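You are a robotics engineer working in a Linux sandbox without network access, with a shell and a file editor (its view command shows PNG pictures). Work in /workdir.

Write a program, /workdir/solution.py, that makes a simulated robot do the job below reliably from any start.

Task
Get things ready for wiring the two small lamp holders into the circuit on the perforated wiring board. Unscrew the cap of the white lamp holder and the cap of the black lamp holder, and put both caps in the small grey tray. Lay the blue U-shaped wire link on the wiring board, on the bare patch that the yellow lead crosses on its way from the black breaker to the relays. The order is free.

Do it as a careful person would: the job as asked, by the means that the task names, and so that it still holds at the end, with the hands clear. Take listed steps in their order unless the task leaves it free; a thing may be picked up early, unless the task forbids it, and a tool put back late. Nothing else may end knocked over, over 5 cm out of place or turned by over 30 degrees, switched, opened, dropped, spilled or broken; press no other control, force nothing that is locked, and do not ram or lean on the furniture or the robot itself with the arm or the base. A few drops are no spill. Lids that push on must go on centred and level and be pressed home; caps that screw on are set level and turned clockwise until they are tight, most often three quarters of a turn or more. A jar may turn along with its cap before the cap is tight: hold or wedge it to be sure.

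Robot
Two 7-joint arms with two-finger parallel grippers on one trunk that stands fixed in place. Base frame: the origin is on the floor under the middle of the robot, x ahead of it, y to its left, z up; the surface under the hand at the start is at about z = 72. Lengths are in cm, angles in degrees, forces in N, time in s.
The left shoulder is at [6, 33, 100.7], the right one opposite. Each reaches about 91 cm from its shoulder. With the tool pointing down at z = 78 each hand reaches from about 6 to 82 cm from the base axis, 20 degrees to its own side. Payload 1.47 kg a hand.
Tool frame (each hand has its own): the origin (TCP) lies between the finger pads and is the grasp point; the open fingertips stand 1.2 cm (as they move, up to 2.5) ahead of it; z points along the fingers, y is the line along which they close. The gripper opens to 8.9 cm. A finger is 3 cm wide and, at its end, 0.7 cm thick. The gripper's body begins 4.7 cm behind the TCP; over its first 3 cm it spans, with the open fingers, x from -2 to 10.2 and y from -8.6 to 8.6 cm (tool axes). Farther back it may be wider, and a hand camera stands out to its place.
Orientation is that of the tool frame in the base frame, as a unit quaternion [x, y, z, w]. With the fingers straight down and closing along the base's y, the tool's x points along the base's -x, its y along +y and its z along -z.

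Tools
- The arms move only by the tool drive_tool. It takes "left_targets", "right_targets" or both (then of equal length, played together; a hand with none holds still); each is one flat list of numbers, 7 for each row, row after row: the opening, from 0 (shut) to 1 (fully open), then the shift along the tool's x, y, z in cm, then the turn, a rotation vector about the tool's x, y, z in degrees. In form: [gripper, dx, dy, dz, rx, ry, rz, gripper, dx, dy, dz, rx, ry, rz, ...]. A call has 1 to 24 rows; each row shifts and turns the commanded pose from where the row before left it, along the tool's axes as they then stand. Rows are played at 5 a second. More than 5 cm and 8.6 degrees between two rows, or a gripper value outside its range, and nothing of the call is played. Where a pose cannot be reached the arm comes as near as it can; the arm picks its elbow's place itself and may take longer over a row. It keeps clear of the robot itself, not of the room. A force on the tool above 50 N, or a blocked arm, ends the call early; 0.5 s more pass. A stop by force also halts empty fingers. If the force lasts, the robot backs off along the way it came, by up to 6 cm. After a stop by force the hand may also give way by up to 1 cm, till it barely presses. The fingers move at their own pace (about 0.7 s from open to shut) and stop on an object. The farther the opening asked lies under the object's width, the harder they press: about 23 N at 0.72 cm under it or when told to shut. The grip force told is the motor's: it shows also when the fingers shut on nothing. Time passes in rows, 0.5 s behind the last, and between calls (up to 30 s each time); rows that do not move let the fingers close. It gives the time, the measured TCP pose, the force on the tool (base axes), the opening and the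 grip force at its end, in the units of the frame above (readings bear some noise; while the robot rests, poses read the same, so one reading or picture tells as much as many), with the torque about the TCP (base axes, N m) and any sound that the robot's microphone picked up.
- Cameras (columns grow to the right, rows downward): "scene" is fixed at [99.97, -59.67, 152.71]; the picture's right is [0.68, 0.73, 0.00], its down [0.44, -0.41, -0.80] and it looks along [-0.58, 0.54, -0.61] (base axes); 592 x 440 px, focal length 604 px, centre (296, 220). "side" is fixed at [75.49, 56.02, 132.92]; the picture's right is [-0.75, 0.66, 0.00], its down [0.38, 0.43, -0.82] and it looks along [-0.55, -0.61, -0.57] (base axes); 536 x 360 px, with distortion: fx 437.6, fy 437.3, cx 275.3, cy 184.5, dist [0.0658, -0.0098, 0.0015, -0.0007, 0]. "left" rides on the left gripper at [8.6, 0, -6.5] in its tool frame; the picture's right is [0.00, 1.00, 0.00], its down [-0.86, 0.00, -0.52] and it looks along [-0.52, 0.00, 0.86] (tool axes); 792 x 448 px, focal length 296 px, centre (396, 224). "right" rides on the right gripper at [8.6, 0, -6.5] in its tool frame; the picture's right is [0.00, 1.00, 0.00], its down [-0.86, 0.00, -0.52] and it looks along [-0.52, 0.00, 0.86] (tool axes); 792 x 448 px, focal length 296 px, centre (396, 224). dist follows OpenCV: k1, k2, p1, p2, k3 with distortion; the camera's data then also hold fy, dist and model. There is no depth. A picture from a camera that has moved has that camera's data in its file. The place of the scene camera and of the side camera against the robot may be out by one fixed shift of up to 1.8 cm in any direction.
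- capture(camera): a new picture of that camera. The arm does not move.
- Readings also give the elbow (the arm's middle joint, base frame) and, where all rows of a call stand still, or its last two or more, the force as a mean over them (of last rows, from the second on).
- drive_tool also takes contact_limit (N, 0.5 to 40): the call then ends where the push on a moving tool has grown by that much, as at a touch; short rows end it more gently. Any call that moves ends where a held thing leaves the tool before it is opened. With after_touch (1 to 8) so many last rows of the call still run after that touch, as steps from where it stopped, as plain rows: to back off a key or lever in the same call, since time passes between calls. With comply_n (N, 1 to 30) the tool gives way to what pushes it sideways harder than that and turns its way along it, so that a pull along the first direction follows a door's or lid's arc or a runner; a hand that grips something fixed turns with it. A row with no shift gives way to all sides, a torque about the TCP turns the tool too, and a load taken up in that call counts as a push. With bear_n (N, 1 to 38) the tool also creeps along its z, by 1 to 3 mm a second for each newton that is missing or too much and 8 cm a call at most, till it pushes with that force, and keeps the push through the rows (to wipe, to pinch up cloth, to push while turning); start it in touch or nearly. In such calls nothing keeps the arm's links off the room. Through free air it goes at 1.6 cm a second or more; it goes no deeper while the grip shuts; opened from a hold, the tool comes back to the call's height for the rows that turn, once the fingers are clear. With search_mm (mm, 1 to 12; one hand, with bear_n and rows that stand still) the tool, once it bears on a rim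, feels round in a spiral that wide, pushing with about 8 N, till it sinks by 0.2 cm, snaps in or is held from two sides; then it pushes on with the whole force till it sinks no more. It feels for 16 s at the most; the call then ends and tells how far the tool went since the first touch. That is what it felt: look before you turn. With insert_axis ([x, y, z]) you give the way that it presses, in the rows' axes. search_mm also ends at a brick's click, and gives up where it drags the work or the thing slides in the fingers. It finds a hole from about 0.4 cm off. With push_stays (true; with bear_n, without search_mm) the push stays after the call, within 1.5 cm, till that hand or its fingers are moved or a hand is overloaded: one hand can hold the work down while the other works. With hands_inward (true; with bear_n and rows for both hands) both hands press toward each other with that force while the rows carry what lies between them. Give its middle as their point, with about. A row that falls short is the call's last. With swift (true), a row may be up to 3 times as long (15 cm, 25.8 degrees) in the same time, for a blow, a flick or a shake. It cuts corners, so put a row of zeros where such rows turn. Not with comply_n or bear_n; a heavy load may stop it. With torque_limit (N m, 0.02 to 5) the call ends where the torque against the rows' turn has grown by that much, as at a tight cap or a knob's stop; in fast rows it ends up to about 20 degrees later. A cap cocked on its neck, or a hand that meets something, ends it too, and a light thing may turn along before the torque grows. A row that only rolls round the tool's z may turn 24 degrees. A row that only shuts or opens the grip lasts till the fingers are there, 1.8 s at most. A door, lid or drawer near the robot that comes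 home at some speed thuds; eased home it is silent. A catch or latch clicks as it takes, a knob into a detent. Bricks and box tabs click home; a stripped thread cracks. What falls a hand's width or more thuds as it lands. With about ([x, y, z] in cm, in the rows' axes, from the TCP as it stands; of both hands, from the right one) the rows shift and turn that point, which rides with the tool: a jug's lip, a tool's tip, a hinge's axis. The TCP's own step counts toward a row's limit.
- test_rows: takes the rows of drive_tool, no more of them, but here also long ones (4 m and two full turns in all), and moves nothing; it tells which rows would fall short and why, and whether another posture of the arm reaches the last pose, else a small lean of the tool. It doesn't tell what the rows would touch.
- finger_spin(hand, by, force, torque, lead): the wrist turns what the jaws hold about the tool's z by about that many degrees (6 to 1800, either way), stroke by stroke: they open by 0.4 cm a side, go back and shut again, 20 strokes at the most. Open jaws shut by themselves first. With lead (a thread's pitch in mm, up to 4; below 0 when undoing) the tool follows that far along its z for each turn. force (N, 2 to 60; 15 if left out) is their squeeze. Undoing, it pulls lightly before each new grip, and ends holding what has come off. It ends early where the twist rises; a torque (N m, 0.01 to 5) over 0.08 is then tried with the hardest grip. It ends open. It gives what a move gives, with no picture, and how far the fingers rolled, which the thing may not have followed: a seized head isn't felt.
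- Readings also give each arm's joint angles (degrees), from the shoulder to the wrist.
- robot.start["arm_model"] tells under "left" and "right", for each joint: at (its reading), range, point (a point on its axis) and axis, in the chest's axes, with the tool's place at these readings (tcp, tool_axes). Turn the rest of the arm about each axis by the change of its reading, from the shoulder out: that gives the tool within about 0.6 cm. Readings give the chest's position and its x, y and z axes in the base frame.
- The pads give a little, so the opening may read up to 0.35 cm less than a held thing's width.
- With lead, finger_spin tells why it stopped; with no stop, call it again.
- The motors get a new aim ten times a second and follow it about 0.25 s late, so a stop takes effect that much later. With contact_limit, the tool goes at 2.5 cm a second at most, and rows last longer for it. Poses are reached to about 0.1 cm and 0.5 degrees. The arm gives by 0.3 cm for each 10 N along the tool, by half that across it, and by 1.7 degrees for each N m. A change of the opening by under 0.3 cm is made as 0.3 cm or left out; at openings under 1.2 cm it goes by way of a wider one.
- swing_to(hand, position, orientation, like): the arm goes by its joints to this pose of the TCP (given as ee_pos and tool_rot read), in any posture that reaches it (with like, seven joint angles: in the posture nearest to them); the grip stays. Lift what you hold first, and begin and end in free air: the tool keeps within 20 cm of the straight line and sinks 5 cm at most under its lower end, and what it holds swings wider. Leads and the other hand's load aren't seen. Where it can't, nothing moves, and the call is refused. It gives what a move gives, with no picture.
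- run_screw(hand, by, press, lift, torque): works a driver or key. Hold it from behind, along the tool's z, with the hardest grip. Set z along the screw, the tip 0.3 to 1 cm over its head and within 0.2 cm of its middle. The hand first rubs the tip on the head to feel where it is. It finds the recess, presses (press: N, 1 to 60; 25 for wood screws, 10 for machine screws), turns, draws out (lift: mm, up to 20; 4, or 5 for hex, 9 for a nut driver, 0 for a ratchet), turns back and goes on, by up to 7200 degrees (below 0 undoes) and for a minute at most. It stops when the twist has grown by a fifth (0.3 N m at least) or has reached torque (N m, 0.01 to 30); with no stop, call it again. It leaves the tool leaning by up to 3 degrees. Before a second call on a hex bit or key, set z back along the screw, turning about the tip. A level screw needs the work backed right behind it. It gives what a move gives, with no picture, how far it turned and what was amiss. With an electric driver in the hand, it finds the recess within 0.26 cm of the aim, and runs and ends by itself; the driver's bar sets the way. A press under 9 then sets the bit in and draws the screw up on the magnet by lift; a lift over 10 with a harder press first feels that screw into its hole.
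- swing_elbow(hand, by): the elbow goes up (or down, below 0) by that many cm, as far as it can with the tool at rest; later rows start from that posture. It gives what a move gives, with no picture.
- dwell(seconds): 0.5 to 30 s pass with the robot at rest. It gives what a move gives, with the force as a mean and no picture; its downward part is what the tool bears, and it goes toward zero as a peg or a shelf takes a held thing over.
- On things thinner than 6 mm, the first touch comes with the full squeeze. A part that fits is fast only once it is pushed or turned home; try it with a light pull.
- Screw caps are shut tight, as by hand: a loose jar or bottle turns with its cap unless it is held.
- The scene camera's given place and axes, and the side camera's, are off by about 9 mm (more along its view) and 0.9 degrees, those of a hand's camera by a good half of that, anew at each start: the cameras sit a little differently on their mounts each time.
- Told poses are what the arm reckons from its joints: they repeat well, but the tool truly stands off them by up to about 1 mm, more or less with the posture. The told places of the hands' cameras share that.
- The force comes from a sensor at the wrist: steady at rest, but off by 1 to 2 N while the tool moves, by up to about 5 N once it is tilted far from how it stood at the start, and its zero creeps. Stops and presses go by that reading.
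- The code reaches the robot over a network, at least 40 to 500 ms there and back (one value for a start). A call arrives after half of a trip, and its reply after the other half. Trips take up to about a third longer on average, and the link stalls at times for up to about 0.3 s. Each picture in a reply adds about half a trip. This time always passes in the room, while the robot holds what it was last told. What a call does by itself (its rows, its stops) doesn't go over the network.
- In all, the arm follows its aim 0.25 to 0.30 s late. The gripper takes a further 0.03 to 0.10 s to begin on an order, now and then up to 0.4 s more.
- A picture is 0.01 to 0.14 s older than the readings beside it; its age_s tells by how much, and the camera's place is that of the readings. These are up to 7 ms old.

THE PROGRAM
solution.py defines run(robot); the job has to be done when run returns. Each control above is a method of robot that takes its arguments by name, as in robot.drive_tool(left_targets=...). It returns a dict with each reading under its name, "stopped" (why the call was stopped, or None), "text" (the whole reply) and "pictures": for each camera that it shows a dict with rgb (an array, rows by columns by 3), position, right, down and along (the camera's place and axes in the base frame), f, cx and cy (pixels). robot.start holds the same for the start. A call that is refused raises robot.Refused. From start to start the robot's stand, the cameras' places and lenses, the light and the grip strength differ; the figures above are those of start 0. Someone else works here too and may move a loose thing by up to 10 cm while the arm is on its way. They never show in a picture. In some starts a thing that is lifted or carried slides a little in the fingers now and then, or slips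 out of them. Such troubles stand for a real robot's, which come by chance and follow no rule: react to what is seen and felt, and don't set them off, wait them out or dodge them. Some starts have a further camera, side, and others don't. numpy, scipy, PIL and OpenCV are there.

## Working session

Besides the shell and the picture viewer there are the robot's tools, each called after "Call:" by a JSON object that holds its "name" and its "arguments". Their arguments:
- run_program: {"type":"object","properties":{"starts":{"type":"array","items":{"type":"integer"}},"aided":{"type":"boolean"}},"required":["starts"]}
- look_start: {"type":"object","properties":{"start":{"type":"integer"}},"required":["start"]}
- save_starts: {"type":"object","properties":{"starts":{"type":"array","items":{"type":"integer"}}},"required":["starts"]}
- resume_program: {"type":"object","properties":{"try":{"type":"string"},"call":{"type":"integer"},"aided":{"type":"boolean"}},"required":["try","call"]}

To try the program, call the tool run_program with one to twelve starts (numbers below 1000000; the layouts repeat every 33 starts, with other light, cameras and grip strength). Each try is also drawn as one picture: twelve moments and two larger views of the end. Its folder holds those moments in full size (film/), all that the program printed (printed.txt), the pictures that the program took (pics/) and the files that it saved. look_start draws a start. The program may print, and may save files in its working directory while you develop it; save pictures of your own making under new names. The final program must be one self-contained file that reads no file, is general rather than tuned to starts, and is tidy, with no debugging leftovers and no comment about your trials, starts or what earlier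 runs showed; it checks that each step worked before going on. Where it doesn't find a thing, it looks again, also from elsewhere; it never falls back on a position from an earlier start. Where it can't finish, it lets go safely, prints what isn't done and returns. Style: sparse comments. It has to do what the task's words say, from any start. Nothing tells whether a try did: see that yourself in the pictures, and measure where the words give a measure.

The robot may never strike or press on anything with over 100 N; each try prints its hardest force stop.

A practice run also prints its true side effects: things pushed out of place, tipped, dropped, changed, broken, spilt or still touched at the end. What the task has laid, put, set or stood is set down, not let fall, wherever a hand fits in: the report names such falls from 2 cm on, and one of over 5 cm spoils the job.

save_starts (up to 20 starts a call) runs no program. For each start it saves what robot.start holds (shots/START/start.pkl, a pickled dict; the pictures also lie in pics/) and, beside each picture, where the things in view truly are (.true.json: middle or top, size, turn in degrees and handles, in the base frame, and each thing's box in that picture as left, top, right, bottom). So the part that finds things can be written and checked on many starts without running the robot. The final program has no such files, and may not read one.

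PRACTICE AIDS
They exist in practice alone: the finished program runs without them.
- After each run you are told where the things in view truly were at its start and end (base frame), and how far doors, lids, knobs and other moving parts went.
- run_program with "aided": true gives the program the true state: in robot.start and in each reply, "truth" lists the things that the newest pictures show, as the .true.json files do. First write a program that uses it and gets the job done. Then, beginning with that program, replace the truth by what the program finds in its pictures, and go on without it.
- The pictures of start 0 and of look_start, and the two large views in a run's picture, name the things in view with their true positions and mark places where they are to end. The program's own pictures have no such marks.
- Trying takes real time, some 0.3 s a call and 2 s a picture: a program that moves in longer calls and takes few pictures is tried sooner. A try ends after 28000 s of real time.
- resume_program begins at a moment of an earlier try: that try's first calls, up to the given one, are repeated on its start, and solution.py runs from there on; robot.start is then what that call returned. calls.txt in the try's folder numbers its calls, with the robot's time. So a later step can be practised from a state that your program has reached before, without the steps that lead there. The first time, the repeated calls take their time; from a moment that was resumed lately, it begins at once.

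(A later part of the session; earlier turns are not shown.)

Call:
{"name": "run_program", "arguments": {"starts": [5,9,10,11,12], "aided": true}}

```text
start 5: the program ran to its end; ended at 1343 s after 805 calls; force stops 0; side effects: none; picture: runs/024_start5/film.png
truly, at the start (base frame, cm): blue wire link middle [32.3, 3.0, 72.1], turned 0.0 degrees; free corner of the practice board top [46.5, -20.0, 73.6], turned -90.0 degrees; white lamp holder middle [40.0, 25.0, 73.7], turned -90.0 degrees; black lamp holder middle [45.0, 0.0, 73.7], turned -90.0 degrees; first relay dial cover middle [49.3, -25.3, 81.4], turned to -0.0 degrees (shut 0.0, open 110.0); first relay current dial middle [49.5, -25.4, 81.1], turned to 0.0 degrees (shut 0.0, open 126.0); first relay test button middle [49.5, -26.7, 81.4], slid to -0.0 (shut 0.0, open 0.2); first relay reset button middle [48.9, -27.9, 81.2], slid to -0.0 (shut 0.0, open 0.2); feed lead relay end middle [47.0, -25.0, 79.6], turned -3.0 degrees; second relay dial cover middle [49.1, -30.0, 81.4], turned to -0.0 degrees (shut 0.0, open 110.0); second relay current dial middle [49.2, -30.1, 81.1], turned to 63.0 degrees (shut 0.0, open 126.0); second relay test button middle [49.3, -31.4, 81.4], slid to -0.0 (shut 0.0, open 0.2); yellow feed lead middle [42.0, -18.7, 77.0]; second relay reset button middle [48.6, -32.6, 81.2], slid to -0.0 (shut 0.0, open 0.2); breaker lever middle [38.1, -19.4, 76.9], turned to -22.0 degrees (shut -22.0, open 22.0); white holder cap middle [40.0, 25.0, 76.8], turned -90.0 degrees
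truly, at the end (base frame, cm): blue wire link middle [48.5, -19.7, 73.7], turned 92.0 degrees; free corner of the practice board top [46.6, -20.0, 73.6], turned -90.0 degrees; white lamp holder middle [40.0, 25.1, 73.7], turned -86.0 degrees; black lamp holder middle [45.0, 0.2, 73.7], turned -84.0 degrees; second relay reset button middle [48.7, -32.7, 81.2], slid to -0.0 (shut 0.0, open 0.2); second relay test button middle [49.3, -31.4, 81.4], slid to -0.0 (shut 0.0, open 0.2); second relay dial cover middle [49.1, -30.1, 81.4], turned to -0.0 degrees (shut 0.0, open 110.0); green rocker switch middle [38.2, -28.7, 75.4], turned to -8.0 degrees (shut -8.0, open 8.0); first relay reset button middle [49.0, -27.9, 81.2], slid to -0.0 (shut 0.0, open 0.2); first relay test button middle [49.6, -26.7, 81.4], slid to -0.0 (shut 0.0, open 0.2); first relay dial cover middle [49.4, -25.3, 81.4], turned to -0.0 degrees (shut 0.0, open 110.0); red switch lead middle [39.4, -25.9, 74.2]; red switch lead end middle [37.5, -23.4, 74.5], turned 91.0 degrees; breaker lever middle [38.2, -19.4, 76.9], turned to -22.0 degrees (shut -22.0, open 22.0); wiring practice board middle [44.1, -27.0, 76.6], turned -90.0 degrees; yellow feed lead middle [42.2, -18.6, 77.0]
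truly, parts that move: first relay dial cover turns from 0 (shut) to 110 (open) degrees: -0 at the start, -0 to -0 on the way, -0 at the end; first relay current dial turns from 0 (shut) to 126 (open) degrees: 0 at the start, 0 to 0 on the way, 0 at the end; first relay test button slides from 0 (shut) to 2 (open) mm: -0 at the start, -0 to -0 on the way, -0 at the end; first relay reset button slides from 0 (shut) to 2 (open) mm: -0 at the start, -0 to -0 on the way, -0 at the end; second relay dial cover turns from 0 (shut) to 110 (open) degrees: -0 at the start, -0 to -0 on the way, -0 at the end; second relay current dial turns from 0 (shut) to 126 (open) degrees: 63 at the start, 63 to 63 on the way, 63 at the end; second relay test button slides from 0 (shut) to 2 (open) mm: -0 at the start, -0 to -0 on the way, -0 at the end; second relay reset button slides from 0 (shut) to 2 (open) mm: -0 at the start, -0 to -0 on the way, -0 at the end
PLAN {'black': [8, 6], 'white': [8, 8]}
Setback: stopped in row 5 (right hand): the held thing left the tool; the commanded pose is now the measured one
Setback: harness drop
Setback: stopped in row 3 (left hand): the force on the tool changed by as much as was asked; the commanded pose now lies on the row's line, as far along as the tool got
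Setback: stopped in row 3 (left hand): the force on the tool changed by as much as was asked; the commanded pose now lies on the row's line, as far along as the tool got
Setback: harness drop
Setback: harness drop
Setback: harness drop
Done.

start 9: the program ran to its end; ended at 1013 s after 665 calls; force stops 0; side effects: none; picture: runs/024_start9/film.png
truly, at the start (base frame, cm): blue wire link middle [32.3, 8.0, 72.1], turned 0.0 degrees; free corner of the practice board top [46.5, -15.0, 73.6], turned -90.0 degrees; white lamp holder middle [40.0, 30.0, 73.7], turned -90.0 degrees; black lamp holder middle [45.0, 5.0, 73.7], turned -90.0 degrees; first relay dial cover middle [49.3, -20.3, 81.4], turned to -0.0 degrees (shut 0.0, open 110.0); first relay current dial middle [49.5, -20.3, 81.1], turned to 0.0 degrees (shut 0.0, open 126.0); first relay test button middle [49.5, -21.7, 81.4], slid to -0.0 (shut 0.0, open 0.2); feed lead relay end middle [47.0, -20.0, 79.6], turned -3.0 degrees; first relay reset button middle [48.9, -22.9, 81.2], slid to -0.0 (shut 0.0, open 0.2); second relay dial cover middle [49.1, -25.0, 81.4], turned to -0.0 degrees (shut 0.0, open 110.0); yellow feed lead middle [42.0, -13.6, 77.0]; second relay current dial middle [49.2, -25.1, 81.1], turned to 63.0 degrees (shut 0.0, open 126.0); second relay test button middle [49.3, -26.4, 81.4], slid to -0.0 (shut 0.0, open 0.2); breaker lever middle [38.1, -14.4, 76.9], turned to -22.0 degrees (shut -22.0, open 22.0); second relay reset button middle [48.7, -27.6, 81.2], slid to -0.0 (shut 0.0, open 0.2); breaker rear line screw middle [38.8, -11.8, 75.1], turned to 0.0 degrees (shut 0.0, open 540.0)
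truly, at the end (base frame, cm): blue wire link middle [48.4, -14.7, 73.7], turned 94.0 degrees; free corner of the practice board top [46.5, -15.0, 73.6], turned -90.0 degrees; white lamp holder middle [40.4, 30.1, 73.7], turned -72.0 degrees; black lamp holder middle [44.9, 5.2, 73.7], turned -84.0 degrees; second relay reset button middle [48.7, -27.6, 81.2], slid to -0.0 (shut 0.0, open 0.2); second relay test button middle [49.3, -26.4, 81.4], slid to -0.0 (shut 0.0, open 0.2); second relay dial cover middle [49.1, -25.0, 81.4], turned to -0.0 degrees (shut 0.0, open 110.0); second relay current dial middle [49.2, -25.1, 81.1], turned to 63.0 degrees (shut 0.0, open 126.0); green rocker switch middle [38.1, -23.7, 75.4], turned to -8.0 degrees (shut -8.0, open 8.0); first relay reset button middle [48.9, -22.9, 81.2], slid to -0.0 (shut 0.0, open 0.2); first relay test button middle [49.5, -21.7, 81.4], slid to -0.0 (shut 0.0, open 0.2); feed lead relay end middle [47.0, -20.0, 79.6], turned -3.0 degrees; first relay dial cover middle [49.4, -20.3, 81.4], turned to -0.0 degrees (shut 0.0, open 110.0); first relay current dial middle [49.5, -20.3, 81.1], turned to 0.0 degrees (shut 0.0, open 126.0); white charging cable middle [50.1, 39.9, 74.9]; red switch lead middle [39.3, -20.9, 74.2]
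truly, parts that move: first relay dial cover turns from 0 (shut) to 110 (open) degrees: -0 at the start, -0 to -0 on the way, -0 at the end; first relay current dial turns from 0 (shut) to 126 (open) degrees: 0 at the start, 0 to 0 on the way, 0 at the end; first relay test button slides from 0 (shut) to 2 (open) mm: -0 at the start, -0 to -0 on the way, -0 at the end; first relay reset button slides from 0 (shut) to 2 (open) mm: -0 at the start, -0 to -0 on the way, -0 at the end; second relay dial cover turns from 0 (shut) to 110 (open) degrees: -0 at the start, -0 to -0 on the way, -0 at the end; second relay current dial turns from 0 (shut) to 126 (open) degrees: 63 at the start, 63 to 63 on the way, 63 at the end; second relay test button slides from 0 (shut) to 2 (open) mm: -0 at the start, -0 to -0 on the way, -0 at the end; breaker lever turns from -22 (shut) to 22 (open) degrees: -22 at the start, -22 to -22 on the way, -22 at the end
PLAN {'black': [0], 'white': [0], 'link': [12]}
Setback: harness drop
Setback: harness drop
Setback: the fingers closed to 0.0 cm
Setback: harness drop
Done.

start 10: the program ran to its end; ended at 622 s after 356 calls; force stops 0; side effects: none; picture: runs/024_start10/film.png
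truly, at the start (base frame, cm): blue wire link middle [32.3, -2.0, 72.1], turned 0.0 degrees; free corner of the practice board top [46.5, -25.0, 73.6], turned -90.0 degrees; white lamp holder middle [40.0, 20.0, 73.7], turned -90.0 degrees; black lamp holder middle [45.0, -5.0, 73.7], turned -90.0 degrees; first relay dial cover middle [49.3, -30.3, 81.4], turned to -0.0 degrees (shut 0.0, open 110.0); first relay current dial middle [49.5, -30.4, 81.1], turned to 0.0 degrees (shut 0.0, open 126.0); first relay test button middle [49.5, -31.7, 81.4], slid to -0.0 (shut 0.0, open 0.2); first relay first upper screw middle [47.8, -30.0, 80.3], turned to 0.0 degrees (shut 0.0, open 540.0); first relay reset button middle [48.9, -32.9, 81.2], slid to -0.0 (shut 0.0, open 0.2); first relay second upper screw middle [47.8, -31.1, 80.3], turned to 540.0 degrees (shut 0.0, open 540.0); feed lead relay end middle [47.0, -30.0, 79.6], turned -3.0 degrees; first relay third upper screw middle [47.7, -32.1, 80.3], turned to 540.0 degrees (shut 0.0, open 540.0); second relay dial cover middle [49.1, -35.0, 81.4], turned to -0.0 degrees (shut 0.0, open 110.0); second relay current dial middle [49.2, -35.1, 81.1], turned to 63.0 degrees (shut 0.0, open 126.0); first relay fourth upper screw middle [47.7, -33.2, 80.3], turned to 0.0 degrees (shut 0.0, open 540.0); second relay test button middle [49.3, -36.4, 81.4], slid to -0.0 (shut 0.0, open 0.2)
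truly, at the end (base frame, cm): blue wire link middle [48.2, -24.2, 73.7], turned 87.0 degrees; free corner of the practice board top [46.5, -25.0, 73.6], turned -90.0 degrees; white lamp holder middle [40.1, 19.9, 73.7], turned -89.0 degrees; black lamp holder middle [44.9, -5.2, 73.7], turned -88.0 degrees; second relay dial cover middle [49.1, -35.0, 81.4], turned to -0.0 degrees (shut 0.0, open 110.0); green rocker switch middle [38.1, -33.7, 75.4], turned to -8.0 degrees (shut -8.0, open 8.0); first relay dial cover middle [49.3, -30.3, 81.4], turned to -0.0 degrees (shut 0.0, open 110.0); breaker lever middle [38.1, -24.4, 76.9], turned to -22.0 degrees (shut -22.0, open 22.0); breaker front load screw middle [37.4, -27.6, 75.1], turned to 0.0 degrees (shut 0.0, open 540.0); red switch lead end middle [37.4, -28.4, 74.5], turned 91.0 degrees; breaker rear load screw middle [39.0, -27.6, 75.1], turned to 0.0 degrees (shut 0.0, open 540.0); red switch lead middle [39.3, -30.9, 74.2]; yellow feed lead middle [42.0, -23.7, 77.0]; wiring practice board middle [44.0, -32.0, 76.6], turned -90.0 degrees; feed lead breaker end middle [37.2, -21.0, 74.5], turned -89.0 degrees; black lamp cord middle [34.6, 55.1, 73.8]
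truly, parts that move: first relay dial cover turns from 0 (shut) to 110 (open) degrees: -0 at the start, -0 to -0 on the way, -0 at the end; first relay current dial turns from 0 (shut) to 126 (open) degrees: 0 at the start, 0 to 0 on the way, 0 at the end; first relay test button slides from 0 (shut) to 2 (open) mm: -0 at the start, -0 to -0 on the way, -0 at the end; first relay first upper screw turns from 0 (shut) to 540 (open) degrees: 0 at the start, 0 to 0 on the way, 0 at the end; first relay reset button slides from 0 (shut) to 2 (open) mm: -0 at the start, -0 to -0 on the way, -0 at the end; first relay second upper screw turns from 0 (shut) to 540 (open) degrees: 540 at the start, 540 to 540 on the way, 540 at the end; first relay third upper screw turns from 0 (shut) to 540 (open) degrees: 540 at the start, 540 to 540 on the way, 540 at the end; second relay dial cover turns from 0 (shut) to 110 (open) degrees: -0 at the start, -0 to -0 on the way, -0 at the end
PLAN {'shift': 1, 'link': [20]}
Setback: harness drop
Setback: stopped in row 2 (right hand): the held thing left the tool; the commanded pose is now the measured one
Done.

start 11: the program ran to its end; ended at 676 s after 441 calls; force stops 0; side effects: none; picture: runs/024_start11/film.png
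truly, at the start (base frame, cm): blue wire link middle [32.3, 3.0, 72.1], turned 0.0 degrees; free corner of the practice board top [46.5, -20.0, 73.6], turned -90.0 degrees; white lamp holder middle [40.0, 25.0, 73.7], turned -90.0 degrees; black lamp holder middle [45.0, 0.0, 73.7], turned -90.0 degrees; white holder cap middle [40.0, 25.0, 76.8], turned -90.0 degrees; first relay dial cover middle [49.3, -25.3, 81.4], turned to -0.0 degrees (shut 0.0, open 110.0); first relay current dial middle [49.5, -25.4, 81.1], turned to 0.0 degrees (shut 0.0, open 126.0); first relay test button middle [49.5, -26.7, 81.4], slid to -0.0 (shut 0.0, open 0.2); narrow yellow wire link middle [43.1, 15.0, 72.5], turned 56.0 degrees; first relay reset button middle [48.9, -27.9, 81.2], slid to -0.0 (shut 0.0, open 0.2); feed lead relay end middle [47.0, -25.0, 79.6], turned -3.0 degrees; narrow black wire link middle [38.0, 15.2, 72.5], turned 33.0 degrees; grey link tray middle [38.0, 13.0, 73.1], turned 0.0 degrees; second relay dial cover middle [49.1, -30.0, 81.4], turned to -0.0 degrees (shut 0.0, open 110.0); second relay current dial middle [49.2, -30.1, 81.1], turned to 63.0 degrees (shut 0.0, open 126.0); wide orange wire link middle [43.9, 9.9, 72.5], turned 125.0 degrees
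truly, at the end (base frame, cm): blue wire link middle [48.3, -19.7, 73.7], turned 91.0 degrees; free corner of the practice board top [46.5, -20.0, 73.6], turned -90.0 degrees; white lamp holder middle [39.9, 25.0, 73.7], turned -87.0 degrees; black lamp holder middle [44.9, 0.4, 73.7], turned -22.0 degrees; second relay reset button middle [48.6, -32.6, 81.2], slid to -0.0 (shut 0.0, open 0.2); second relay test button middle [49.3, -31.4, 81.4], slid to -0.0 (shut 0.0, open 0.2); second relay dial cover middle [49.1, -30.0, 81.4], turned to -0.0 degrees (shut 0.0, open 110.0); second relay current dial middle [49.2, -30.1, 81.1], turned to 63.0 degrees (shut 0.0, open 126.0); green rocker switch middle [38.1, -28.7, 75.4], turned to -8.0 degrees (shut -8.0, open 8.0); first relay reset button middle [48.9, -27.9, 81.2], slid to -0.0 (shut 0.0, open 0.2); first relay test button middle [49.5, -26.7, 81.4], slid to -0.0 (shut 0.0, open 0.2); feed lead relay end middle [47.0, -25.0, 79.6], turned -3.0 degrees; first relay dial cover middle [49.3, -25.3, 81.4], turned to -0.0 degrees (shut 0.0, open 110.0); red switch lead middle [39.3, -25.9, 74.2]; red switch lead end middle [37.4, -23.4, 74.5], turned 91.0 degrees; breaker lever middle [38.1, -19.4, 76.9], turned to -22.0 degrees (shut -22.0, open 22.0)
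truly, parts that move: first relay dial cover turns from 0 (shut) to 110 (open) degrees: -0 at the start, -0 to -0 on the way, -0 at the end; first relay current dial turns from 0 (shut) to 126 (open) degrees: 0 at the start, 0 to 0 on the way, 0 at the end; first relay test button slides from 0 (shut) to 2 (open) mm: -0 at the start, -0 to -0 on the way, -0 at the end; first relay reset button slides from 0 (shut) to 2 (open) mm: -0 at the start, -0 to -0 on the way, -0 at the end; second relay dial cover turns from 0 (shut) to 110 (open) degrees: -0 at the start, -0 to -0 on the way, -0 at the end; second relay current dial turns from 0 (shut) to 126 (open) degrees: 63 at the start, 63 to 63 on the way, 63 at the end; second relay reset button slides from 0 (shut) to 2 (open) mm: -0 at the start, -0 to -0 on the way, -0 at the end; second relay test button slides from 0 (shut) to 2 (open) mm: -0 at the start, -0 to -0 on the way, -0 at the end
PLAN {'shift': 1, 'black': 'skip', 'link': [3]}
Setback: harness drop
SKIPPED black
Setback: the black holder came up with its cap
Setback: the tray is not under the hand
Done.

start 12: the program ran to its end; ended at 919 s after 628 calls; force stops 0; side effects: none; picture: runs/024_start12/film.png
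truly, at the start (base frame, cm): blue wire link middle [32.3, 8.0, 72.1], turned 0.0 degrees; free corner of the practice board top [46.5, -15.0, 73.6], turned -90.0 degrees; white lamp holder middle [40.0, 30.0, 73.7], turned -90.0 degrees; black lamp holder middle [45.0, 5.0, 73.7], turned -90.0 degrees; first relay dial cover middle [49.3, -20.3, 81.4], turned to -0.0 degrees (shut 0.0, open 110.0); first relay current dial middle [49.5, -20.4, 81.1], turned to 0.0 degrees (shut 0.0, open 126.0); first relay test button middle [49.5, -21.7, 81.4], slid to -0.0 (shut 0.0, open 0.2); white holder cap middle [40.0, 30.0, 76.8], turned -90.0 degrees; feed lead relay end middle [47.0, -20.0, 79.6], turned -3.0 degrees; first relay reset button middle [48.9, -22.9, 81.2], slid to -0.0 (shut 0.0, open 0.2); second relay dial cover middle [49.1, -25.0, 81.4], turned to -0.0 degrees (shut 0.0, open 110.0); yellow feed lead middle [42.0, -13.7, 77.0]; second relay current dial middle [49.2, -25.1, 81.1], turned to 63.0 degrees (shut 0.0, open 126.0); second relay test button middle [49.3, -26.4, 81.4], slid to -0.0 (shut 0.0, open 0.2); breaker lever middle [38.1, -14.4, 76.9], turned to -22.0 degrees (shut -22.0, open 22.0); second relay reset button middle [48.6, -27.6, 81.2], slid to -0.0 (shut 0.0, open 0.2)
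truly, at the end (base frame, cm): blue wire link middle [48.1, -14.7, 73.7], turned 94.0 degrees; free corner of the practice board top [46.5, -15.0, 73.6], turned -90.0 degrees; white lamp holder middle [40.0, 30.2, 73.7], turned -80.0 degrees; black lamp holder middle [44.9, 5.1, 73.7], turned -88.0 degrees; second relay reset button middle [48.6, -27.6, 81.2], slid to -0.0 (shut 0.0, open 0.2); second relay test button middle [49.3, -26.4, 81.4], slid to -0.0 (shut 0.0, open 0.2); second relay dial cover middle [49.1, -25.0, 81.4], turned to -0.0 degrees (shut 0.0, open 110.0); second relay current dial middle [49.2, -25.1, 81.1], turned to 63.0 degrees (shut 0.0, open 126.0); green rocker switch middle [38.1, -23.7, 75.4], turned to -8.0 degrees (shut -8.0, open 8.0); first relay reset button middle [48.9, -22.9, 81.2], slid to -0.0 (shut 0.0, open 0.2); first relay test button middle [49.5, -21.7, 81.4], slid to -0.0 (shut 0.0, open 0.2); feed lead relay end middle [47.0, -20.0, 79.6], turned -3.0 degrees; first relay dial cover middle [49.3, -20.3, 81.4], turned to -0.0 degrees (shut 0.0, open 110.0); first relay current dial middle [49.5, -20.4, 81.1], turned to 0.0 degrees (shut 0.0, open 126.0); white charging cable middle [50.1, 39.9, 74.9]; red switch lead middle [39.3, -20.9, 74.2]
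truly, parts that move: first relay dial cover turns from 0 (shut) to 110 (open) degrees: -0 at the start, -0 to -0 on the way, -0 at the end; first relay current dial turns from 0 (shut) to 126 (open) degrees: 0 at the start, 0 to 0 on the way, 0 at the end; first relay test button slides from 0 (shut) to 2 (open) mm: -0 at the start, -0 to -0 on the way, -0 at the end; first relay reset button slides from 0 (shut) to 2 (open) mm: -0 at the start, -0 to -0 on the way, -0 at the end; second relay dial cover turns from 0 (shut) to 110 (open) degrees: -0 at the start, -0 to -0 on the way, -0 at the end; second relay current dial turns from 0 (shut) to 126 (open) degrees: 63 at the start, 63 to 63 on the way, 63 at the end; second relay test button slides from 0 (shut) to 2 (open) mm: -0 at the start, -0 to -0 on the way, -0 at the end; breaker lever turns from -22 (shut) to 22 (open) degrees: -22 at the start, -22 to -22 on the way, -22 at the end
PLAN {'black': [5, 4], 'white': [4.5, 10], 'link': [24]}
Setback: harness drop
Setback: harness drop
Setback: harness drop
Setback: harness drop
Setback: harness drop
Done.
```

```bash
cd /workdir && ls && wc -l src/*.py && cat dev/dbg.sh && cat src/base.py src/view.py
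```

```text
__pycache__
dev
old
pics
runs
shots
solution.py
src
start0
viz
  113 src/base.py
  199 src/find.py
  145 src/hand.py
  312 src/job.py
  101 src/view.py
  870 total
#!/bin/bash
cd /workdir; cat src/base.py src/view.py src/find.py src/hand.py src/job.py "$@" dev/spy.py > solution.py
"""Unscrews both lamp holder caps into the tray and lays the blue link on the wiring board.

Lengths are in cm, angles in degrees, forces in N. A pose is (x, y, yaw) on the desk.
A heading is the direction from the downward hand to its camera.
"""
import cv2
import numpy as np
from scipy.ndimage import gaussian_filter, map_coordinates
from scipy.optimize import minimize
from scipy.spatial.transform import Rotation


class Setback(Exception):
    pass


def wrap(angle, period=360):
    return (angle + period / 2) % period - period / 2


def direction(angle):
    return np.array([np.cos(np.radians(angle)), np.sin(np.radians(angle))])


def bearing(vector):
    return np.degrees(np.arctan2(vector[1], vector[0]))


def apart(a, b):
    return np.hypot(a[0] - b[0], a[1] - b[1])


def ramp(value, low, high):
    return np.clip((value - low) / (high - low), 0, 1)


def turned(xy, angle):
    c, s = direction(angle)
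    return np.asarray(xy) @ np.array([[c, s], [-s, c]])


def beside(pose, offset):
    return pose[:2] + turned(offset, pose[2])


def within(points, pose, half, centre=(0, 0)):
    return bool(np.all(np.abs(turned(points[..., :2] - pose[:2], -pose[2]) - centre) < half))


def placed(shape, pose):
    return np.column_stack([beside(pose, shape[:, :2]), shape[:, 2] + DESK])


def grid(centre, half, step):
    axes = [np.arange(-h, h + step / 2, step) + c for c, h in zip(centre, half)]
    return np.stack(np.meshgrid(*axes, indexing="ij"), -1)


def block(centre, half, top, step=0.4):
    return np.insert(grid(centre, half, step).reshape(-1, 2), 2, top, 1)


def rounded(half, radius, z):
    ring = direction(np.arange(7.5, 360, 15)).T
    return np.insert(np.sign(ring) * (np.array(half) - radius) + radius * ring, 2, z, 1)


def revolved(*profile):
    return np.vstack([rounded((radius, radius), radius, z) for radius, z in profile])


# Shapes of the things, each in its own frame, with heights above the desk.
BODY = revolved((1.85, 0), (1.9, 3.5))
CAP = revolved((1.72, 0), (1.72, 1.5), (0.68, 2.7))
CUPS = {"black": revolved((1.72, 0), (1.72, 1.8), (1.5, 2.0)),
        "white": revolved((1.72, 0), (1.68, 0.6), (1.5, 1.2), (1.15, 1.75), (0.7, 2.05))}
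BOSS = revolved((0.68, 2.0), (0.68, 2.7))
RESTS = {colour: [(0, 0)] + [(tilt, yaw) for tilt in (90, on_boss) for yaw in range(0, 360, 20)]
         for colour, on_boss in (("black", 138), ("white", 122))}  # tilt and yaw in which a loose cap can lie
HOLDER = np.vstack([BODY, CAP + [0, 0, 3.5]])
LINK = np.array([(x, side * y) for side in (1, -1) for x, y in (
    (-1.5, 0.1), (-1.4, 0.35), (-1.2, 0.53), (-0.9, 0.63), (-0.55, 0.66), (-0.2, 0.6), (0.15, 0.54), (0.5, 0.52))])
TRAY = np.vstack([rounded((8.3, 5.8), 1, 0), rounded((8.5, 6), 1, 2.2)])
TRAY_HALF, TRAY_FLOOR = (8.2, 5.7), 0.4
TRAY_WALLS = np.vstack([block((0, side * 5.9), (8.4, 0), 2.2) for side in (1, -1)]
                       + [block((side * 8.4, 0), (0, 5.9), 2.2) for side in (1, -1)])
BOARD = np.vstack([rounded((9.7, 12.25), 1.2, 0), rounded((9.7, 12.25), 1.2, 0.6), rounded((8.9, 11.4), 1, 1.6)])
BOARD_HALF, BOARD_TOP = (9.4, 12.0), 1.6
LEAD = np.array([(-6.6, 12.6, 2.6), (-5.2, 13.9, 2.8), (-3.3, 12.3, 3.2), (-2.3, 10.5, 3.6), (-1.3, 8.7, 4.0),
                 (0.4, 6.5, 5.2), (0.3, 4.0, 6.4), (0.2, 1.5, 7.6)])
BOARD_PARTS = np.vstack([block((0, 0), BOARD_HALF, BOARD_TOP), block((-6, 7.6), (2, 3.4), 5.0),
                         block((-5.9, -1.7), (1.8, 2.6), 3.6), block((4.1, -1.8), (4.2, 4.8), 9.4), LEAD])
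PATCH_CENTRE, PATCH_HALF = (2.5, 7.0), (4.2, 3.2)

DESK = 72.0
WORK_AREA = (42.0, 0.0), (18.0, 48.0)
LOOKOUTS = (42, 12), (42, -20), (38, 30), (38, -4), (38, -36), (52, 22), (52, -10)
FULL_OPENING = 8.9
TRAVEL_Z, SURVEY_Z = 88.0, 100.0
ON_HOLDER_Z = DESK + 6.65
COLOURS = "black", "white"
STANDING = "tray", "board", "black holder", "white holder"
CAP_WIDTHS = 3.0, 3.9

# Ways to grasp: offset from the thing, turn against it, opening, drawback.
HOLDER_GRASPS = [((0, 0), turn, opening, abs(turn) / 600 + (6.5 - opening) / 5)
                 for turn in range(-90, 91, 15) for opening in (6.5, 5.0)]
CAP_GRASPS = [(shift * direction(turn) - (0.2, 0), turn, opening,
               0.2 * abs(shift) + 0.5 * (turn != 0) + 0.2 * (turn % 90 != 0) + (6.0 - opening) / 5)
              for shift in (0, -0.8, 0.8) for turn in range(-165, 181, 15) for opening in (6.0, 4.8)]
LINK_GRASPS = [((shift - 0.3, 0), turn, opening, 0.2 * abs(shift) + (3.6 - opening) / 3)
               for shift in (0, -1, 1) for turn in (0, 180) for opening in (3.6, 2.6)]
LINK_GRASPS += [((0, 0), turn, 4.6, 1.0) for turn in (90, -90)]


def sample(field, pixels):
    return map_coordinates(field, np.moveaxis(pixels[..., ::-1], -1, 0), order=1, cval=np.nan)


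def seen_mean(values, least=0.5):
    seen = np.isfinite(values)
    return values[seen].sum() / max(seen.sum(), least * len(values))


def climb(score, start, steps):
    start = np.array(start, float)
    simplex = np.vstack([np.zeros(len(steps)), np.eye(len(steps))])
    best = minimize(lambda v: -score(start + v * steps), simplex[0], method="Nelder-Mead",
                    options=dict(initial_simplex=simplex, xatol=0.04, fatol=1e-3))
    return -best.fun, start + best.x * steps


class View:
    def __init__(self, picture, shift=np.zeros(3), turn=np.zeros(3)):
        axes = np.column_stack([picture["right"], picture["down"], picture["along"]])
        self.axes = Rotation.from_rotvec(turn, degrees=True).as_matrix() @ axes
        self.pos = np.array(picture["position"], float) + shift
        self.focal = picture["f"]
        self.centre = np.array([picture["cx"], picture["cy"]]) - 0.5
        self.logs = np.log(cv2.GaussianBlur(picture["rgb"].astype(np.float32), (0, 0), 0.7) + 10)

    def project(self, points):
        local = (points - self.pos) @ self.axes
        return self.focal * local[..., :2] / np.maximum(local[..., 2:], 0.1) + self.centre

    def hull(self, points):
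        return cv2.convexHull(self.project(points).astype(np.float32))[:, 0]

    def hide(self, points):
        mask = np.zeros(self.logs.shape[:2], np.uint8)
        cv2.fillConvexPoly(mask, np.int32(self.hull(points)), 1)
        self.logs[mask > 0] = np.nan

    def plan(self, field, xy, z):
        return sample(field, self.project(np.insert(xy, 2, z, -1)))

    def edges(self):
        """Each pixel's edge direction as a complex number of twice that angle, so that light and dark may swap."""
        down, right = np.nan_to_num(np.gradient(self.logs, axis=(0, 1)))
        slopes = (right + 1j * down) ** 2
        return gaussian_filter(slopes.sum(2), 1.2) / (gaussian_filter(abs(slopes).sum(2), 1.2) + 0.0004)

    def cue(self, colour):
        """A field that rises towards the colour, and a soft mask of that colour."""
        red, green, blue = np.moveaxis(self.logs, 2, 0)
        greenness = 2 * green - red - blue
        if colour == "blue":
            return blue - red, ramp(blue - np.maximum(red, green - 0.1), 0.15, 0.45)
        if colour == "yellow":
            return green - blue, ramp(greenness, 0.15, 0.35) * (red > green - 0.05)
        wooden = (red - blue > 0.2) & (red - blue < 1.0) & (red - green > 0.1) & (green - blue > 0.03)
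        wood_red, _, wood_blue = np.median(self.logs[wooden], 0) if wooden.any() else np.zeros(3)
        if colour == "black":
            return 1.2 * blue - 2.2 * red, ramp(wood_red - np.maximum(red, blue), 0.3, 0.7)
        cooler = (wood_red - wood_blue) - (red - blue)
        neutral = ramp(cooler, 0.28, 0.42) * ramp(cooler, 0.95, 0.75) * ramp(abs(greenness), 0.3, 0.2)
        return 2 * blue - red, neutral * ramp(blue - wood_blue, 0.3, 0.55)


def tip_reach(width):
    return np.sqrt(5.5 ** 2 - (width / 2 - 0.85) ** 2) - 2.98


def calibrate(picture, pos, rot, width):
    """The hand camera's mounting error (shift and turn, tool axes), from the outline of the fingers."""
    y, tip = width / 2, tip_reach(width)
    edges = [((1.42, y + 0.15, tip), (1.42, y + 0.5, tip), (0, 0, 1), 4),
             ((1.1, y, tip), (-1.0, y, tip), (0, 0, 1), 10),
             ((-1.52, y, tip - 0.5), (-1.52, y, tip - 3), (-1, 0, 0), 10),
             ((1.55, y + 0.65, tip - 0.3), (1.55, y + 0.65, tip - 1.1), (0, 1, 0), 6)]
    rim = np.array([[p, p + np.subtract(b, a) / 100, p + np.divide(out, 100)]
                    for a, b, out, count in edges for p in np.linspace(a, b, count)])
    rim = np.vstack([rim, rim * [1, -1, 1]]) @ rot.T + pos
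    view = View(picture)
    at, along, out = np.moveaxis(view.project(rim), 1, 0)
    normal = (along - at)[:, ::-1] * [1, -1]
    normal *= (np.sign(np.sum((out - at) * normal, 1)) / np.linalg.norm(normal, axis=1))[:, None]
    light = view.logs.max(2)

    def contrast(points, field, gap):
        pixels = view.project(points)
        step = sample(field, pixels + gap * normal) - sample(field, pixels - gap * normal)
        return np.tanh(np.nan_to_num(step) / 0.6).mean(-1)

    def score(error):
        turn = Rotation.from_rotvec(error[3:], degrees=True).as_matrix()
        points = (rim[:, 0] - view.pos - error[:3]) @ turn + view.pos
        return contrast(points, light, 1) - 0.02 * np.sum(error[3:] ** 2)

    shifts = grid((0, 0, 0), (1.5, 1.5, 1.8), 0.12).reshape(-1, 1, 3)
    coarse = shifts[contrast(rim[:, 0] - shifts, cv2.GaussianBlur(light, (0, 0), 2), 3).argmax(), 0]
    quality, error = climb(score, [*coarse, 0, 0, 0], np.array([0.06] * 3 + [0.3] * 3))
    LOG('calibration', quality, error)
    return error.reshape(2, 3) @ rot
```

```bash
cd /workdir && cat src/find.py
```

```text
def outline(view, points, count=72):
    hull = view.hull(points)
    loop = np.vstack([hull, hull[:1]])
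    length = np.r_[0, np.cumsum(np.linalg.norm(np.diff(loop, axis=0), axis=1))]
    at = np.linspace(0, length[-1], count, endpoint=False)
    rim = np.column_stack([np.interp(at, length, loop[:, k]) for k in (0, 1)])
    along = np.roll(rim, -1, 0) - np.roll(rim, 1, 0)
    return rim, along[:, ::-1] * [1, -1] / (np.linalg.norm(along, axis=1, keepdims=True) + 1e-6)


def fit_outline(view, cue, shape, pose, turns):
    """Moves a shape's outline onto the edges in the picture. A fit is (score from 0 to 1, pose)."""
    field, mask = cue
    per_cm = view.focal / np.linalg.norm(view.pos - [*pose[:2], DESK])

    def contrast(values, gap):
        rim, out = outline(view, placed(shape, np.r_[values, 0]))
        step = sample(field, rim - gap * out) - sample(field, rim + gap * out)
        return seen_mean(np.tanh(step / 0.45), 0.6)

    values, steps = pose[:2 + turns], np.array([0.5, 0.5, 3])[:2 + turns]
    for gap, scale in ((0.8 * per_cm, 1), (0.3 * per_cm, 0.4), (1.3, 0.15)):
        _, values = climb(lambda v: contrast(v, gap), values, steps * scale)
    pose = np.r_[values, 0][:3]
    rim, out = outline(view, placed(shape, pose))
    inside = seen_mean(sample(mask, rim - 0.5 * per_cm * out), 0.1)
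    outside = seen_mean(1 - sample(mask, rim + 0.8 * per_cm * out), 0.1)
    return max(contrast(values, max(2, 0.2 * per_cm)), 0) * ramp(inside, 0.1, 0.65) * outside, pose


def peaks(view, mask, z, half, margin, angles, area, count):
    """Poses where the mask fills the edge of a rectangle and not its surroundings."""
    xy = grid(area[0], np.add(area[1], max(half) + 4), 0.5)
    plan = np.nan_to_num(view.plan(mask, xy, z) - 0.5)
    offsets = grid((0, 0), [np.ceil(np.hypot(*half) + margin + 2)] * 2, 0.5)
    replies = []
    for angle in angles:
        edge = (np.abs(turned(offsets, -angle)) - half).max(-1)
        inner, outer = (edge < 0) & (edge > -2), (edge > margin) & (edge < margin + 1.5)
        replies.append(cv2.filter2D(plan, -1, inner / inner.sum() - outer / outer.sum()))
    reply, best = np.max(replies, 0), np.argmax(replies, 0)
    reply[(np.abs(xy - area[0]) > area[1]).any(-1)] = 0
    for _ in range(count):
        at = np.unravel_index(reply.argmax(), reply.shape)
        if reply[at] < 0.15:
            return
        yield np.array([*xy[at], angles[best[at]]])
        reply[np.linalg.norm(xy - xy[at], axis=-1) < 2.5] = 0


def find_box(view, shape):
    cue, (*half, top) = view.cue("white"), shape.max(0)
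    return [fit_outline(view, cue, shape, pose, True)
            for pose in peaks(view, cue[1], DESK + top / 2, half, 0.7, range(-90, 90, 5), WORK_AREA, 3)]


def find_board(view):
    """Board outlines, turned so that the yellow lead runs where it belongs."""
    yellow = view.cue("yellow")[1]
    fits = []
    for score, pose in find_box(view, BOARD):
        for turn in (0, 180):
            pixels = view.project(placed(LEAD, pose + [0, 0, turn])[:, None] + block((0, 0), (1.2, 1.2), 0, 0.1))
            share = np.nan_to_num(sample(yellow, pixels)).mean(1)
            if np.sum((share > 0.015) & (share < 0.4)) >= 3:
                fits.append((score, pose + [0, 0, turn]))
    return fits


def find_round(view, colour, shape, area=WORK_AREA):
    cue, height = view.cue(colour), DESK + (shape[:, 2].min() + shape[:, 2].max()) / 2
    return [fit_outline(view, cue, shape, pose, False)
            for pose in peaks(view, cue[1], height, (1.6, 1.6), 1.5, [0], area, 8)]


def body_at(view, colour, pose):
    """Whether a bare holder's top shows at the pose, judged by the half that its yaw points to."""
    half = beside(pose, grid((0.8, 0), (0.5, 1.0), 0.1).reshape(-1, 2))
    LOG('BODY', colour, seen_mean(view.plan(view.cue(colour)[1], half, DESK + BODY[:, 2].max())))
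    return seen_mean(view.plan(view.cue(colour)[1], half, DESK + BODY[:, 2].max())) > 0.45


def find_hole(view, spots, z):
    """The clearest dark hole with a bright rim, as in the top of the white cap."""
    light = view.logs.mean(2)
    middle = view.plan(light, spots, z)
    around = view.plan(light, spots[:, None] + revolved((0.55, 0), (0.8, 0), (1.1, 0))[:, :2], z)
    depth = np.nan_to_num(around.min(1) - middle) * (around.mean(1) > seen_mean(middle) - 0.4)
    return np.clip(depth.max(), 0, 1), np.r_[spots[depth.argmax()], 0]


def find_holder(view, colour):
    fits = find_round(view, colour, HOLDER)
    if colour == "black":
        return fits
    near, top = block((0, 0), (0.8, 0.8), 0, 0.08)[:, :2], DESK + HOLDER[:, 2].max()
    return [((score + find_hole(view, pose[:2] + near, top)[0]) / 2, pose) for score, pose in fits]


def find_cap_in_tray(view, colour, tray):
    spots = beside(tray, block((0, 0), (7.2, 4.7), 0, 0.08)[:, :2])
    if colour == "white":
        return [find_hole(view, spots, DESK + TRAY_FLOOR + CAP[:, 2].max())]
    discs = spots[:, None] + revolved((0.4, 0), (0.9, 0), (1.4, 0))[:, :2]
    share = np.nan_to_num(view.plan(view.cue(colour)[1], discs, DESK + TRAY_FLOOR + 1.3)).mean(1)
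    return [(share.max(), np.r_[spots[share.argmax()], 0])]


def cap_outline(view, colour, rest, place):
    turn = Rotation.from_euler("yz", rest, degrees=True)
    cup, boss = (turn.apply(part - [0, 0, 1.35]) for part in (CUPS[colour], BOSS))
    place = place - [0, 0, min(cup[:, 2].min(), boss[:, 2].min())]
    parts = outline(view, cup + place, 44), outline(view, boss + place, 18)
    free = [((rim[:, None] - other) * out).sum(2).max(1) > 0 for (rim, _), (other, out) in zip(parts, parts[::-1])]
    return np.hstack(parts)[:, np.hstack(free)]


def alignment(edges, rim, out):
    return np.nan_to_num((sample(edges, rim) * (out @ [1, -1j]) ** 2).real).mean(-1)


def boss_on_top(view, edges, place):
    """How clearly the rings of a boss show where an upright cap would have them."""
    rim, out = np.hstack([outline(view, revolved((radius, 2.7)) + place, 16) for radius in (0.25, 0.45, 0.65)])
    shifts = view.project(block((0, 0), (0.3, 0.3), 2.7, 0.1) + place)
    return alignment(edges, rim + (shifts - shifts.mean(0))[:, None], out).max()


def fit_cap(view, edges, mask, colour, place, half, step):
    """For each way that a cap can lie, its best (score, x, y) around the place."""
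    spots = block(place[:2], (half, half), place[2] + 1.5, step)
    shifts = (view.project(spots) - view.project(spots.mean(0)))[:, None]
    fits = []
    for rest in RESTS[colour]:
        rim, out = cap_outline(view, colour, rest, place)
        inside = np.nan_to_num(sample(mask, 0.6 * rim + 0.4 * rim.mean(0) + shifts)).mean(1)
        score = alignment(edges, rim + shifts, out) * ramp(inside, 0.1, 0.5)
        fits.append((score.max(), *spots[score.argmax(), :2]))
    return np.array(fits)


def find_loose_cap(views, colour, spot, reach, holder, floor):
    """The score, pose and tilt on which the views agree best, for a cap that is not at its holder."""
    looks = [(view, view.edges(), view.cue(colour)[1]) for view in views]

    def fits(xy, half, step):
        disc = block(xy, (1, 1), 0)[:, :2]
        if np.mean([seen_mean(view.plan(mask, disc, DESK + 1.5)) for view, _, mask in looks]) < 0.25:
            return []
        means = np.mean([fit_cap(*look, colour, np.r_[xy, floor(xy)], half, step) for look in looks], 0)
        return [(score, (x, y), *rest) for (score, x, y), rest in zip(means, RESTS[colour]) if apart((x, y), holder) > 2.8]

    nothing = 0, spot[:2], 0, 0
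    places = block(spot[:2], (reach, reach), 0, 2)[:, :2]
    _, xy, _, _ = max((fit for xy in places for fit in fits(xy, 1.2, 0.3)), default=nothing)
    score, xy, tilt, yaw = max(fits(np.array(xy), 0.7, 0.1), default=nothing)
    place = np.r_[xy, floor(np.array(xy))]
    if tilt == 0 and np.mean([boss_on_top(view, edges, place) for view, edges, _ in looks]) < 0.45:
        tilt = yaw = 180
    return score, np.r_[xy, yaw], tilt


def find_link(view, floor):
    mask = view.cue("blue")[1]
    xy = grid(*WORK_AREA, 0.12)
    _, _, stats, middles = cv2.connectedComponentsWithStats(np.uint8(view.plan(mask, xy, DESK) > 0.4))
    around = np.vstack([LINK * [1, 0] + [0.6, 0], (LINK + [0.6, 0]) * 1.9 - [0.6, 0]])
    fits = []
    for (*_, width, height, area), middle in zip(stats, middles):
        if not (25 < area < 400 and 10 < max(width, height) < 45):
            continue
        spot = on_desk = xy[0, 0] + 0.12 * middle[::-1]
        for _ in range(2):
            z = floor(spot) + 0.15
            spot = on_desk + (view.pos[:2] - on_desk) * (z - DESK) / (view.pos[2] - DESK)

        def score(pose):
            on, off = (view.plan(mask, beside(pose, points), z) for points in (LINK, around))
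            return seen_mean(on, 0.8) - seen_mean(off)

        start = max((np.r_[spot + 0.6 * direction(angle), angle] for angle in range(0, 360, 15)), key=score)
        fits.append(climb(score, start, np.array([0.15, 0.15, 8])))
    return fits


def free_spot(view, tray, caps):
    """The emptiest place for a cap along the middle of the tray, in the tray's frame."""
    offsets = grid((0, 0), (7.6, 4.0), 0.1)
    xy = beside(tray, offsets)
    plan = np.nan_to_num(np.dstack([view.plan(layer, xy, DESK + TRAY_FLOOR) for layer in np.moveaxis(view.logs, 2, 0)]))
    clutter = np.abs(plan - np.median(plan, (0, 1))).max(2)
    disc = cv2.getStructuringElement(cv2.MORPH_ELLIPSE, (37, 37))
    cost = cv2.filter2D(ramp(clutter, 0.15, 0.4), -1, disc / disc.sum()) + 0.002 * np.linalg.norm(offsets, axis=2)
    for cap in caps:
        cost += ramp(np.abs(turned(xy - cap[:2], -tray[2])[..., 0]), 4.8, 0)
    cost[(np.abs(offsets) > (5.3, 1.1)).any(2)] = np.inf
    return offsets.reshape(-1, 2)[cost.argmin()]
```

```bash
cd /workdir && cat src/hand.py
```

```text
def downward(heading, lean=0):
    """The hand's axes. A lean raises its camera side."""
    return Rotation.from_euler("xyz", (180, -lean, heading), degrees=True).as_matrix()


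def clearance(obstacles, xy, tip_z, heading, opening):
    """Room between the obstacles and a downward hand, up to 1 cm."""
    half = opening / 2
    parts = ((0.2, 1.5, half + 0.65), (0.8, 1.7, half + 1.4), (2.8, 2.0, half + 2.3), (4.8, 2.0, half + 3.5),
             (6.5, 11.3, 5.6 + 0.72 * half))
    ahead, aside = turned(obstacles[:, :2] - xy, -heading).T
    room = 1.0
    for height, front, side in parts:
        gap = np.maximum.reduce([ahead - front, -ahead - min(front, 2.2), np.abs(aside) - side])
        room = gap[obstacles[:, 2] > tip_z + height].min(initial=room)
    return room


class Hand:
    def __init__(self, robot, side):
        self.robot, self.side = robot, side
        self.sign = 1 if side == "left" else -1
        self.shoulder = np.array([6.0, 33.0 * self.sign])
        self.opening, self.lean = FULL_OPENING, 0
        self.read(robot.start)
        self.camera_error = calibrate(robot.start["pictures"][side], self.pos, self.rot, self.width)

    def read(self, reply):
        self.pos, self.force, self.joints = (
            np.array(reply[f"{self.side}_{key}"], float) for key in ("ee_pos", "contact_force", "joint angles"))
        self.rot = Rotation.from_quat(reply[self.side + "_tool_rot"]).as_matrix()
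        self.heading = bearing(self.rot[:, 0])
        self.width = reply[self.side + "_gripper_width"]

    @property
    def holding(self):
        return self.opening == 0 and self.width > 0.5

    def look(self):
        view = View(self.robot.capture(camera=self.side)["pictures"][self.side], *self.camera_error @ self.rot.T)
        finger = np.array([(x, self.width / 2 + y, tip_reach(self.width) - back) for x in (-1.8, 1.8)
                           for back, outer in ((-0.15, 0.9), (1.0, 1.6), (3.3, 2.3), (4.8, 2.9)) for y in (-0.2, outer)])
        for side in (1, -1):
            view.hide(finger * [1, side, 1] @ self.rot.T + self.pos)
        if self.holding:
            view.hide(revolved((2, -3.3), (2, 0)) + self.pos)
        return view

    def drive(self, rows, **options):
        for first in range(0, len(rows), 24):
            flat = [float(v) for row in rows[first:first + 24] for v in (self.opening / FULL_OPENING, *row)]
            reply = self.robot.drive_tool(**{self.side + "_targets": flat}, **options)
            self.read(reply)
            if reply["stopped"]:
                raise Setback(reply["stopped"])

    def swing(self, xy):
        return wrap(bearing(xy[:2] - self.shoulder) - bearing(self.pos[:2] - self.shoulder))

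    def wrist_at(self, xy, heading):
        """About where the last joint would stand at that place and heading."""
        return wrap(self.joints[6] + self.sign * (heading - self.heading - self.swing(xy)))

    def turn_to(self, xy, heading):
        """The turn to that heading which keeps the last joint within its range."""
        return self.sign * (self.wrist_at(xy, heading) - self.joints[6]) + self.swing(xy)

    def move(self, pos, heading=None, step=4.0, **options):
        pos = np.array(pos, float)
        turn = 0.0 if heading is None else self.turn_to(pos, heading)
        lean = np.degrees(np.arcsin(self.rot[2, 0]))
        count = int(max(np.linalg.norm(pos - self.pos) / step, np.hypot(turn, self.lean - lean) / 7.5)) + 1
        rows, rot = [], self.rot
        for heading, lean in np.linspace((self.heading, lean), (self.heading + turn, self.lean), count + 1)[1:]:
            new = downward(heading, lean)
            rows.append([*rot.T @ (pos - self.pos) / count, *Rotation.from_matrix(rot.T @ new).as_rotvec(degrees=True)])
            rot = new
        self.drive(rows, **options)

    def to_height(self, z, **options):
        self.move([*self.pos[:2], z], **options)

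    def travel(self, xy, z, heading=0.0):
        if apart(self.pos, xy) > 1.2 or abs(wrap(heading - self.heading)) > 20:
            if self.pos[2] < TRAVEL_Z - 1:
                self.to_height(TRAVEL_Z)
            self.move([*xy[:2], max(z, TRAVEL_Z)], heading)
        self.move([*xy[:2], z], heading)
        if np.linalg.norm(self.pos - [*xy[:2], z]) > 1.5:
            raise Setback(f"the {self.side} hand fell short")

    def park(self):
        self.travel(np.array([30.0, 38.0 * self.sign]), 103.0)

    def roll(self, angle, step=20):
        count = int(abs(angle) / step) + 1
        self.drive([[0, 0, 0, 0, 0, -angle / count]] * count)

    def set_wrist(self, angle):
        self.roll(angle - self.sign * self.joints[6])

    def turn_about(self):
        self.roll(-160 if self.sign * self.joints[6] > 0 else 160)

    def grip(self, opening):
        self.opening = opening
        self.drive([[0] * 6] * 2)

    def grasp(self, narrowest, widest):
        self.grip(0)
        if not narrowest < self.width < widest:
            raise Setback(f"the fingers closed to {self.width} cm")

    def lower_to_touch(self, lowest):
        try:
            self.to_height(lowest, step=0.2, contact_limit=2.5)
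        except Setback:
            return
        raise Setback("nothing was felt under the hand")

    def press(self, push, zero):
        """Bears down with that force and takes out any sideways strain."""
        reach = self.pos[:2] - self.shoulder
        give = (np.linalg.norm(reach) / 205) ** 2
        for _ in range(5):
            force = self.force - zero
            missing = push - force[2]
            if abs(missing) < 2 and np.hypot(*force[:2]) < 1.5:
                break
            shift = np.array([*(0.05 * force[:2] - 0.025 * missing * direction(bearing(reach))), -give * missing])
            self.drive([[*self.rot.T @ shift / 3, 0, 0, 0]] * 3 + [[0] * 6])

    def let_go(self):
        """Sets down whatever is held, opens a little and draws back upwards. True if a thing was set down."""
        if self.holding:
            self.lower_to_touch(DESK + 2)
        held = self.holding
        if self.opening == 0:
            self.grip(self.width + 1.0)
        if self.pos[2] < TRAVEL_Z - 1:
            self.to_height(TRAVEL_Z, step=3)
        self.lean = 0
        return held
```

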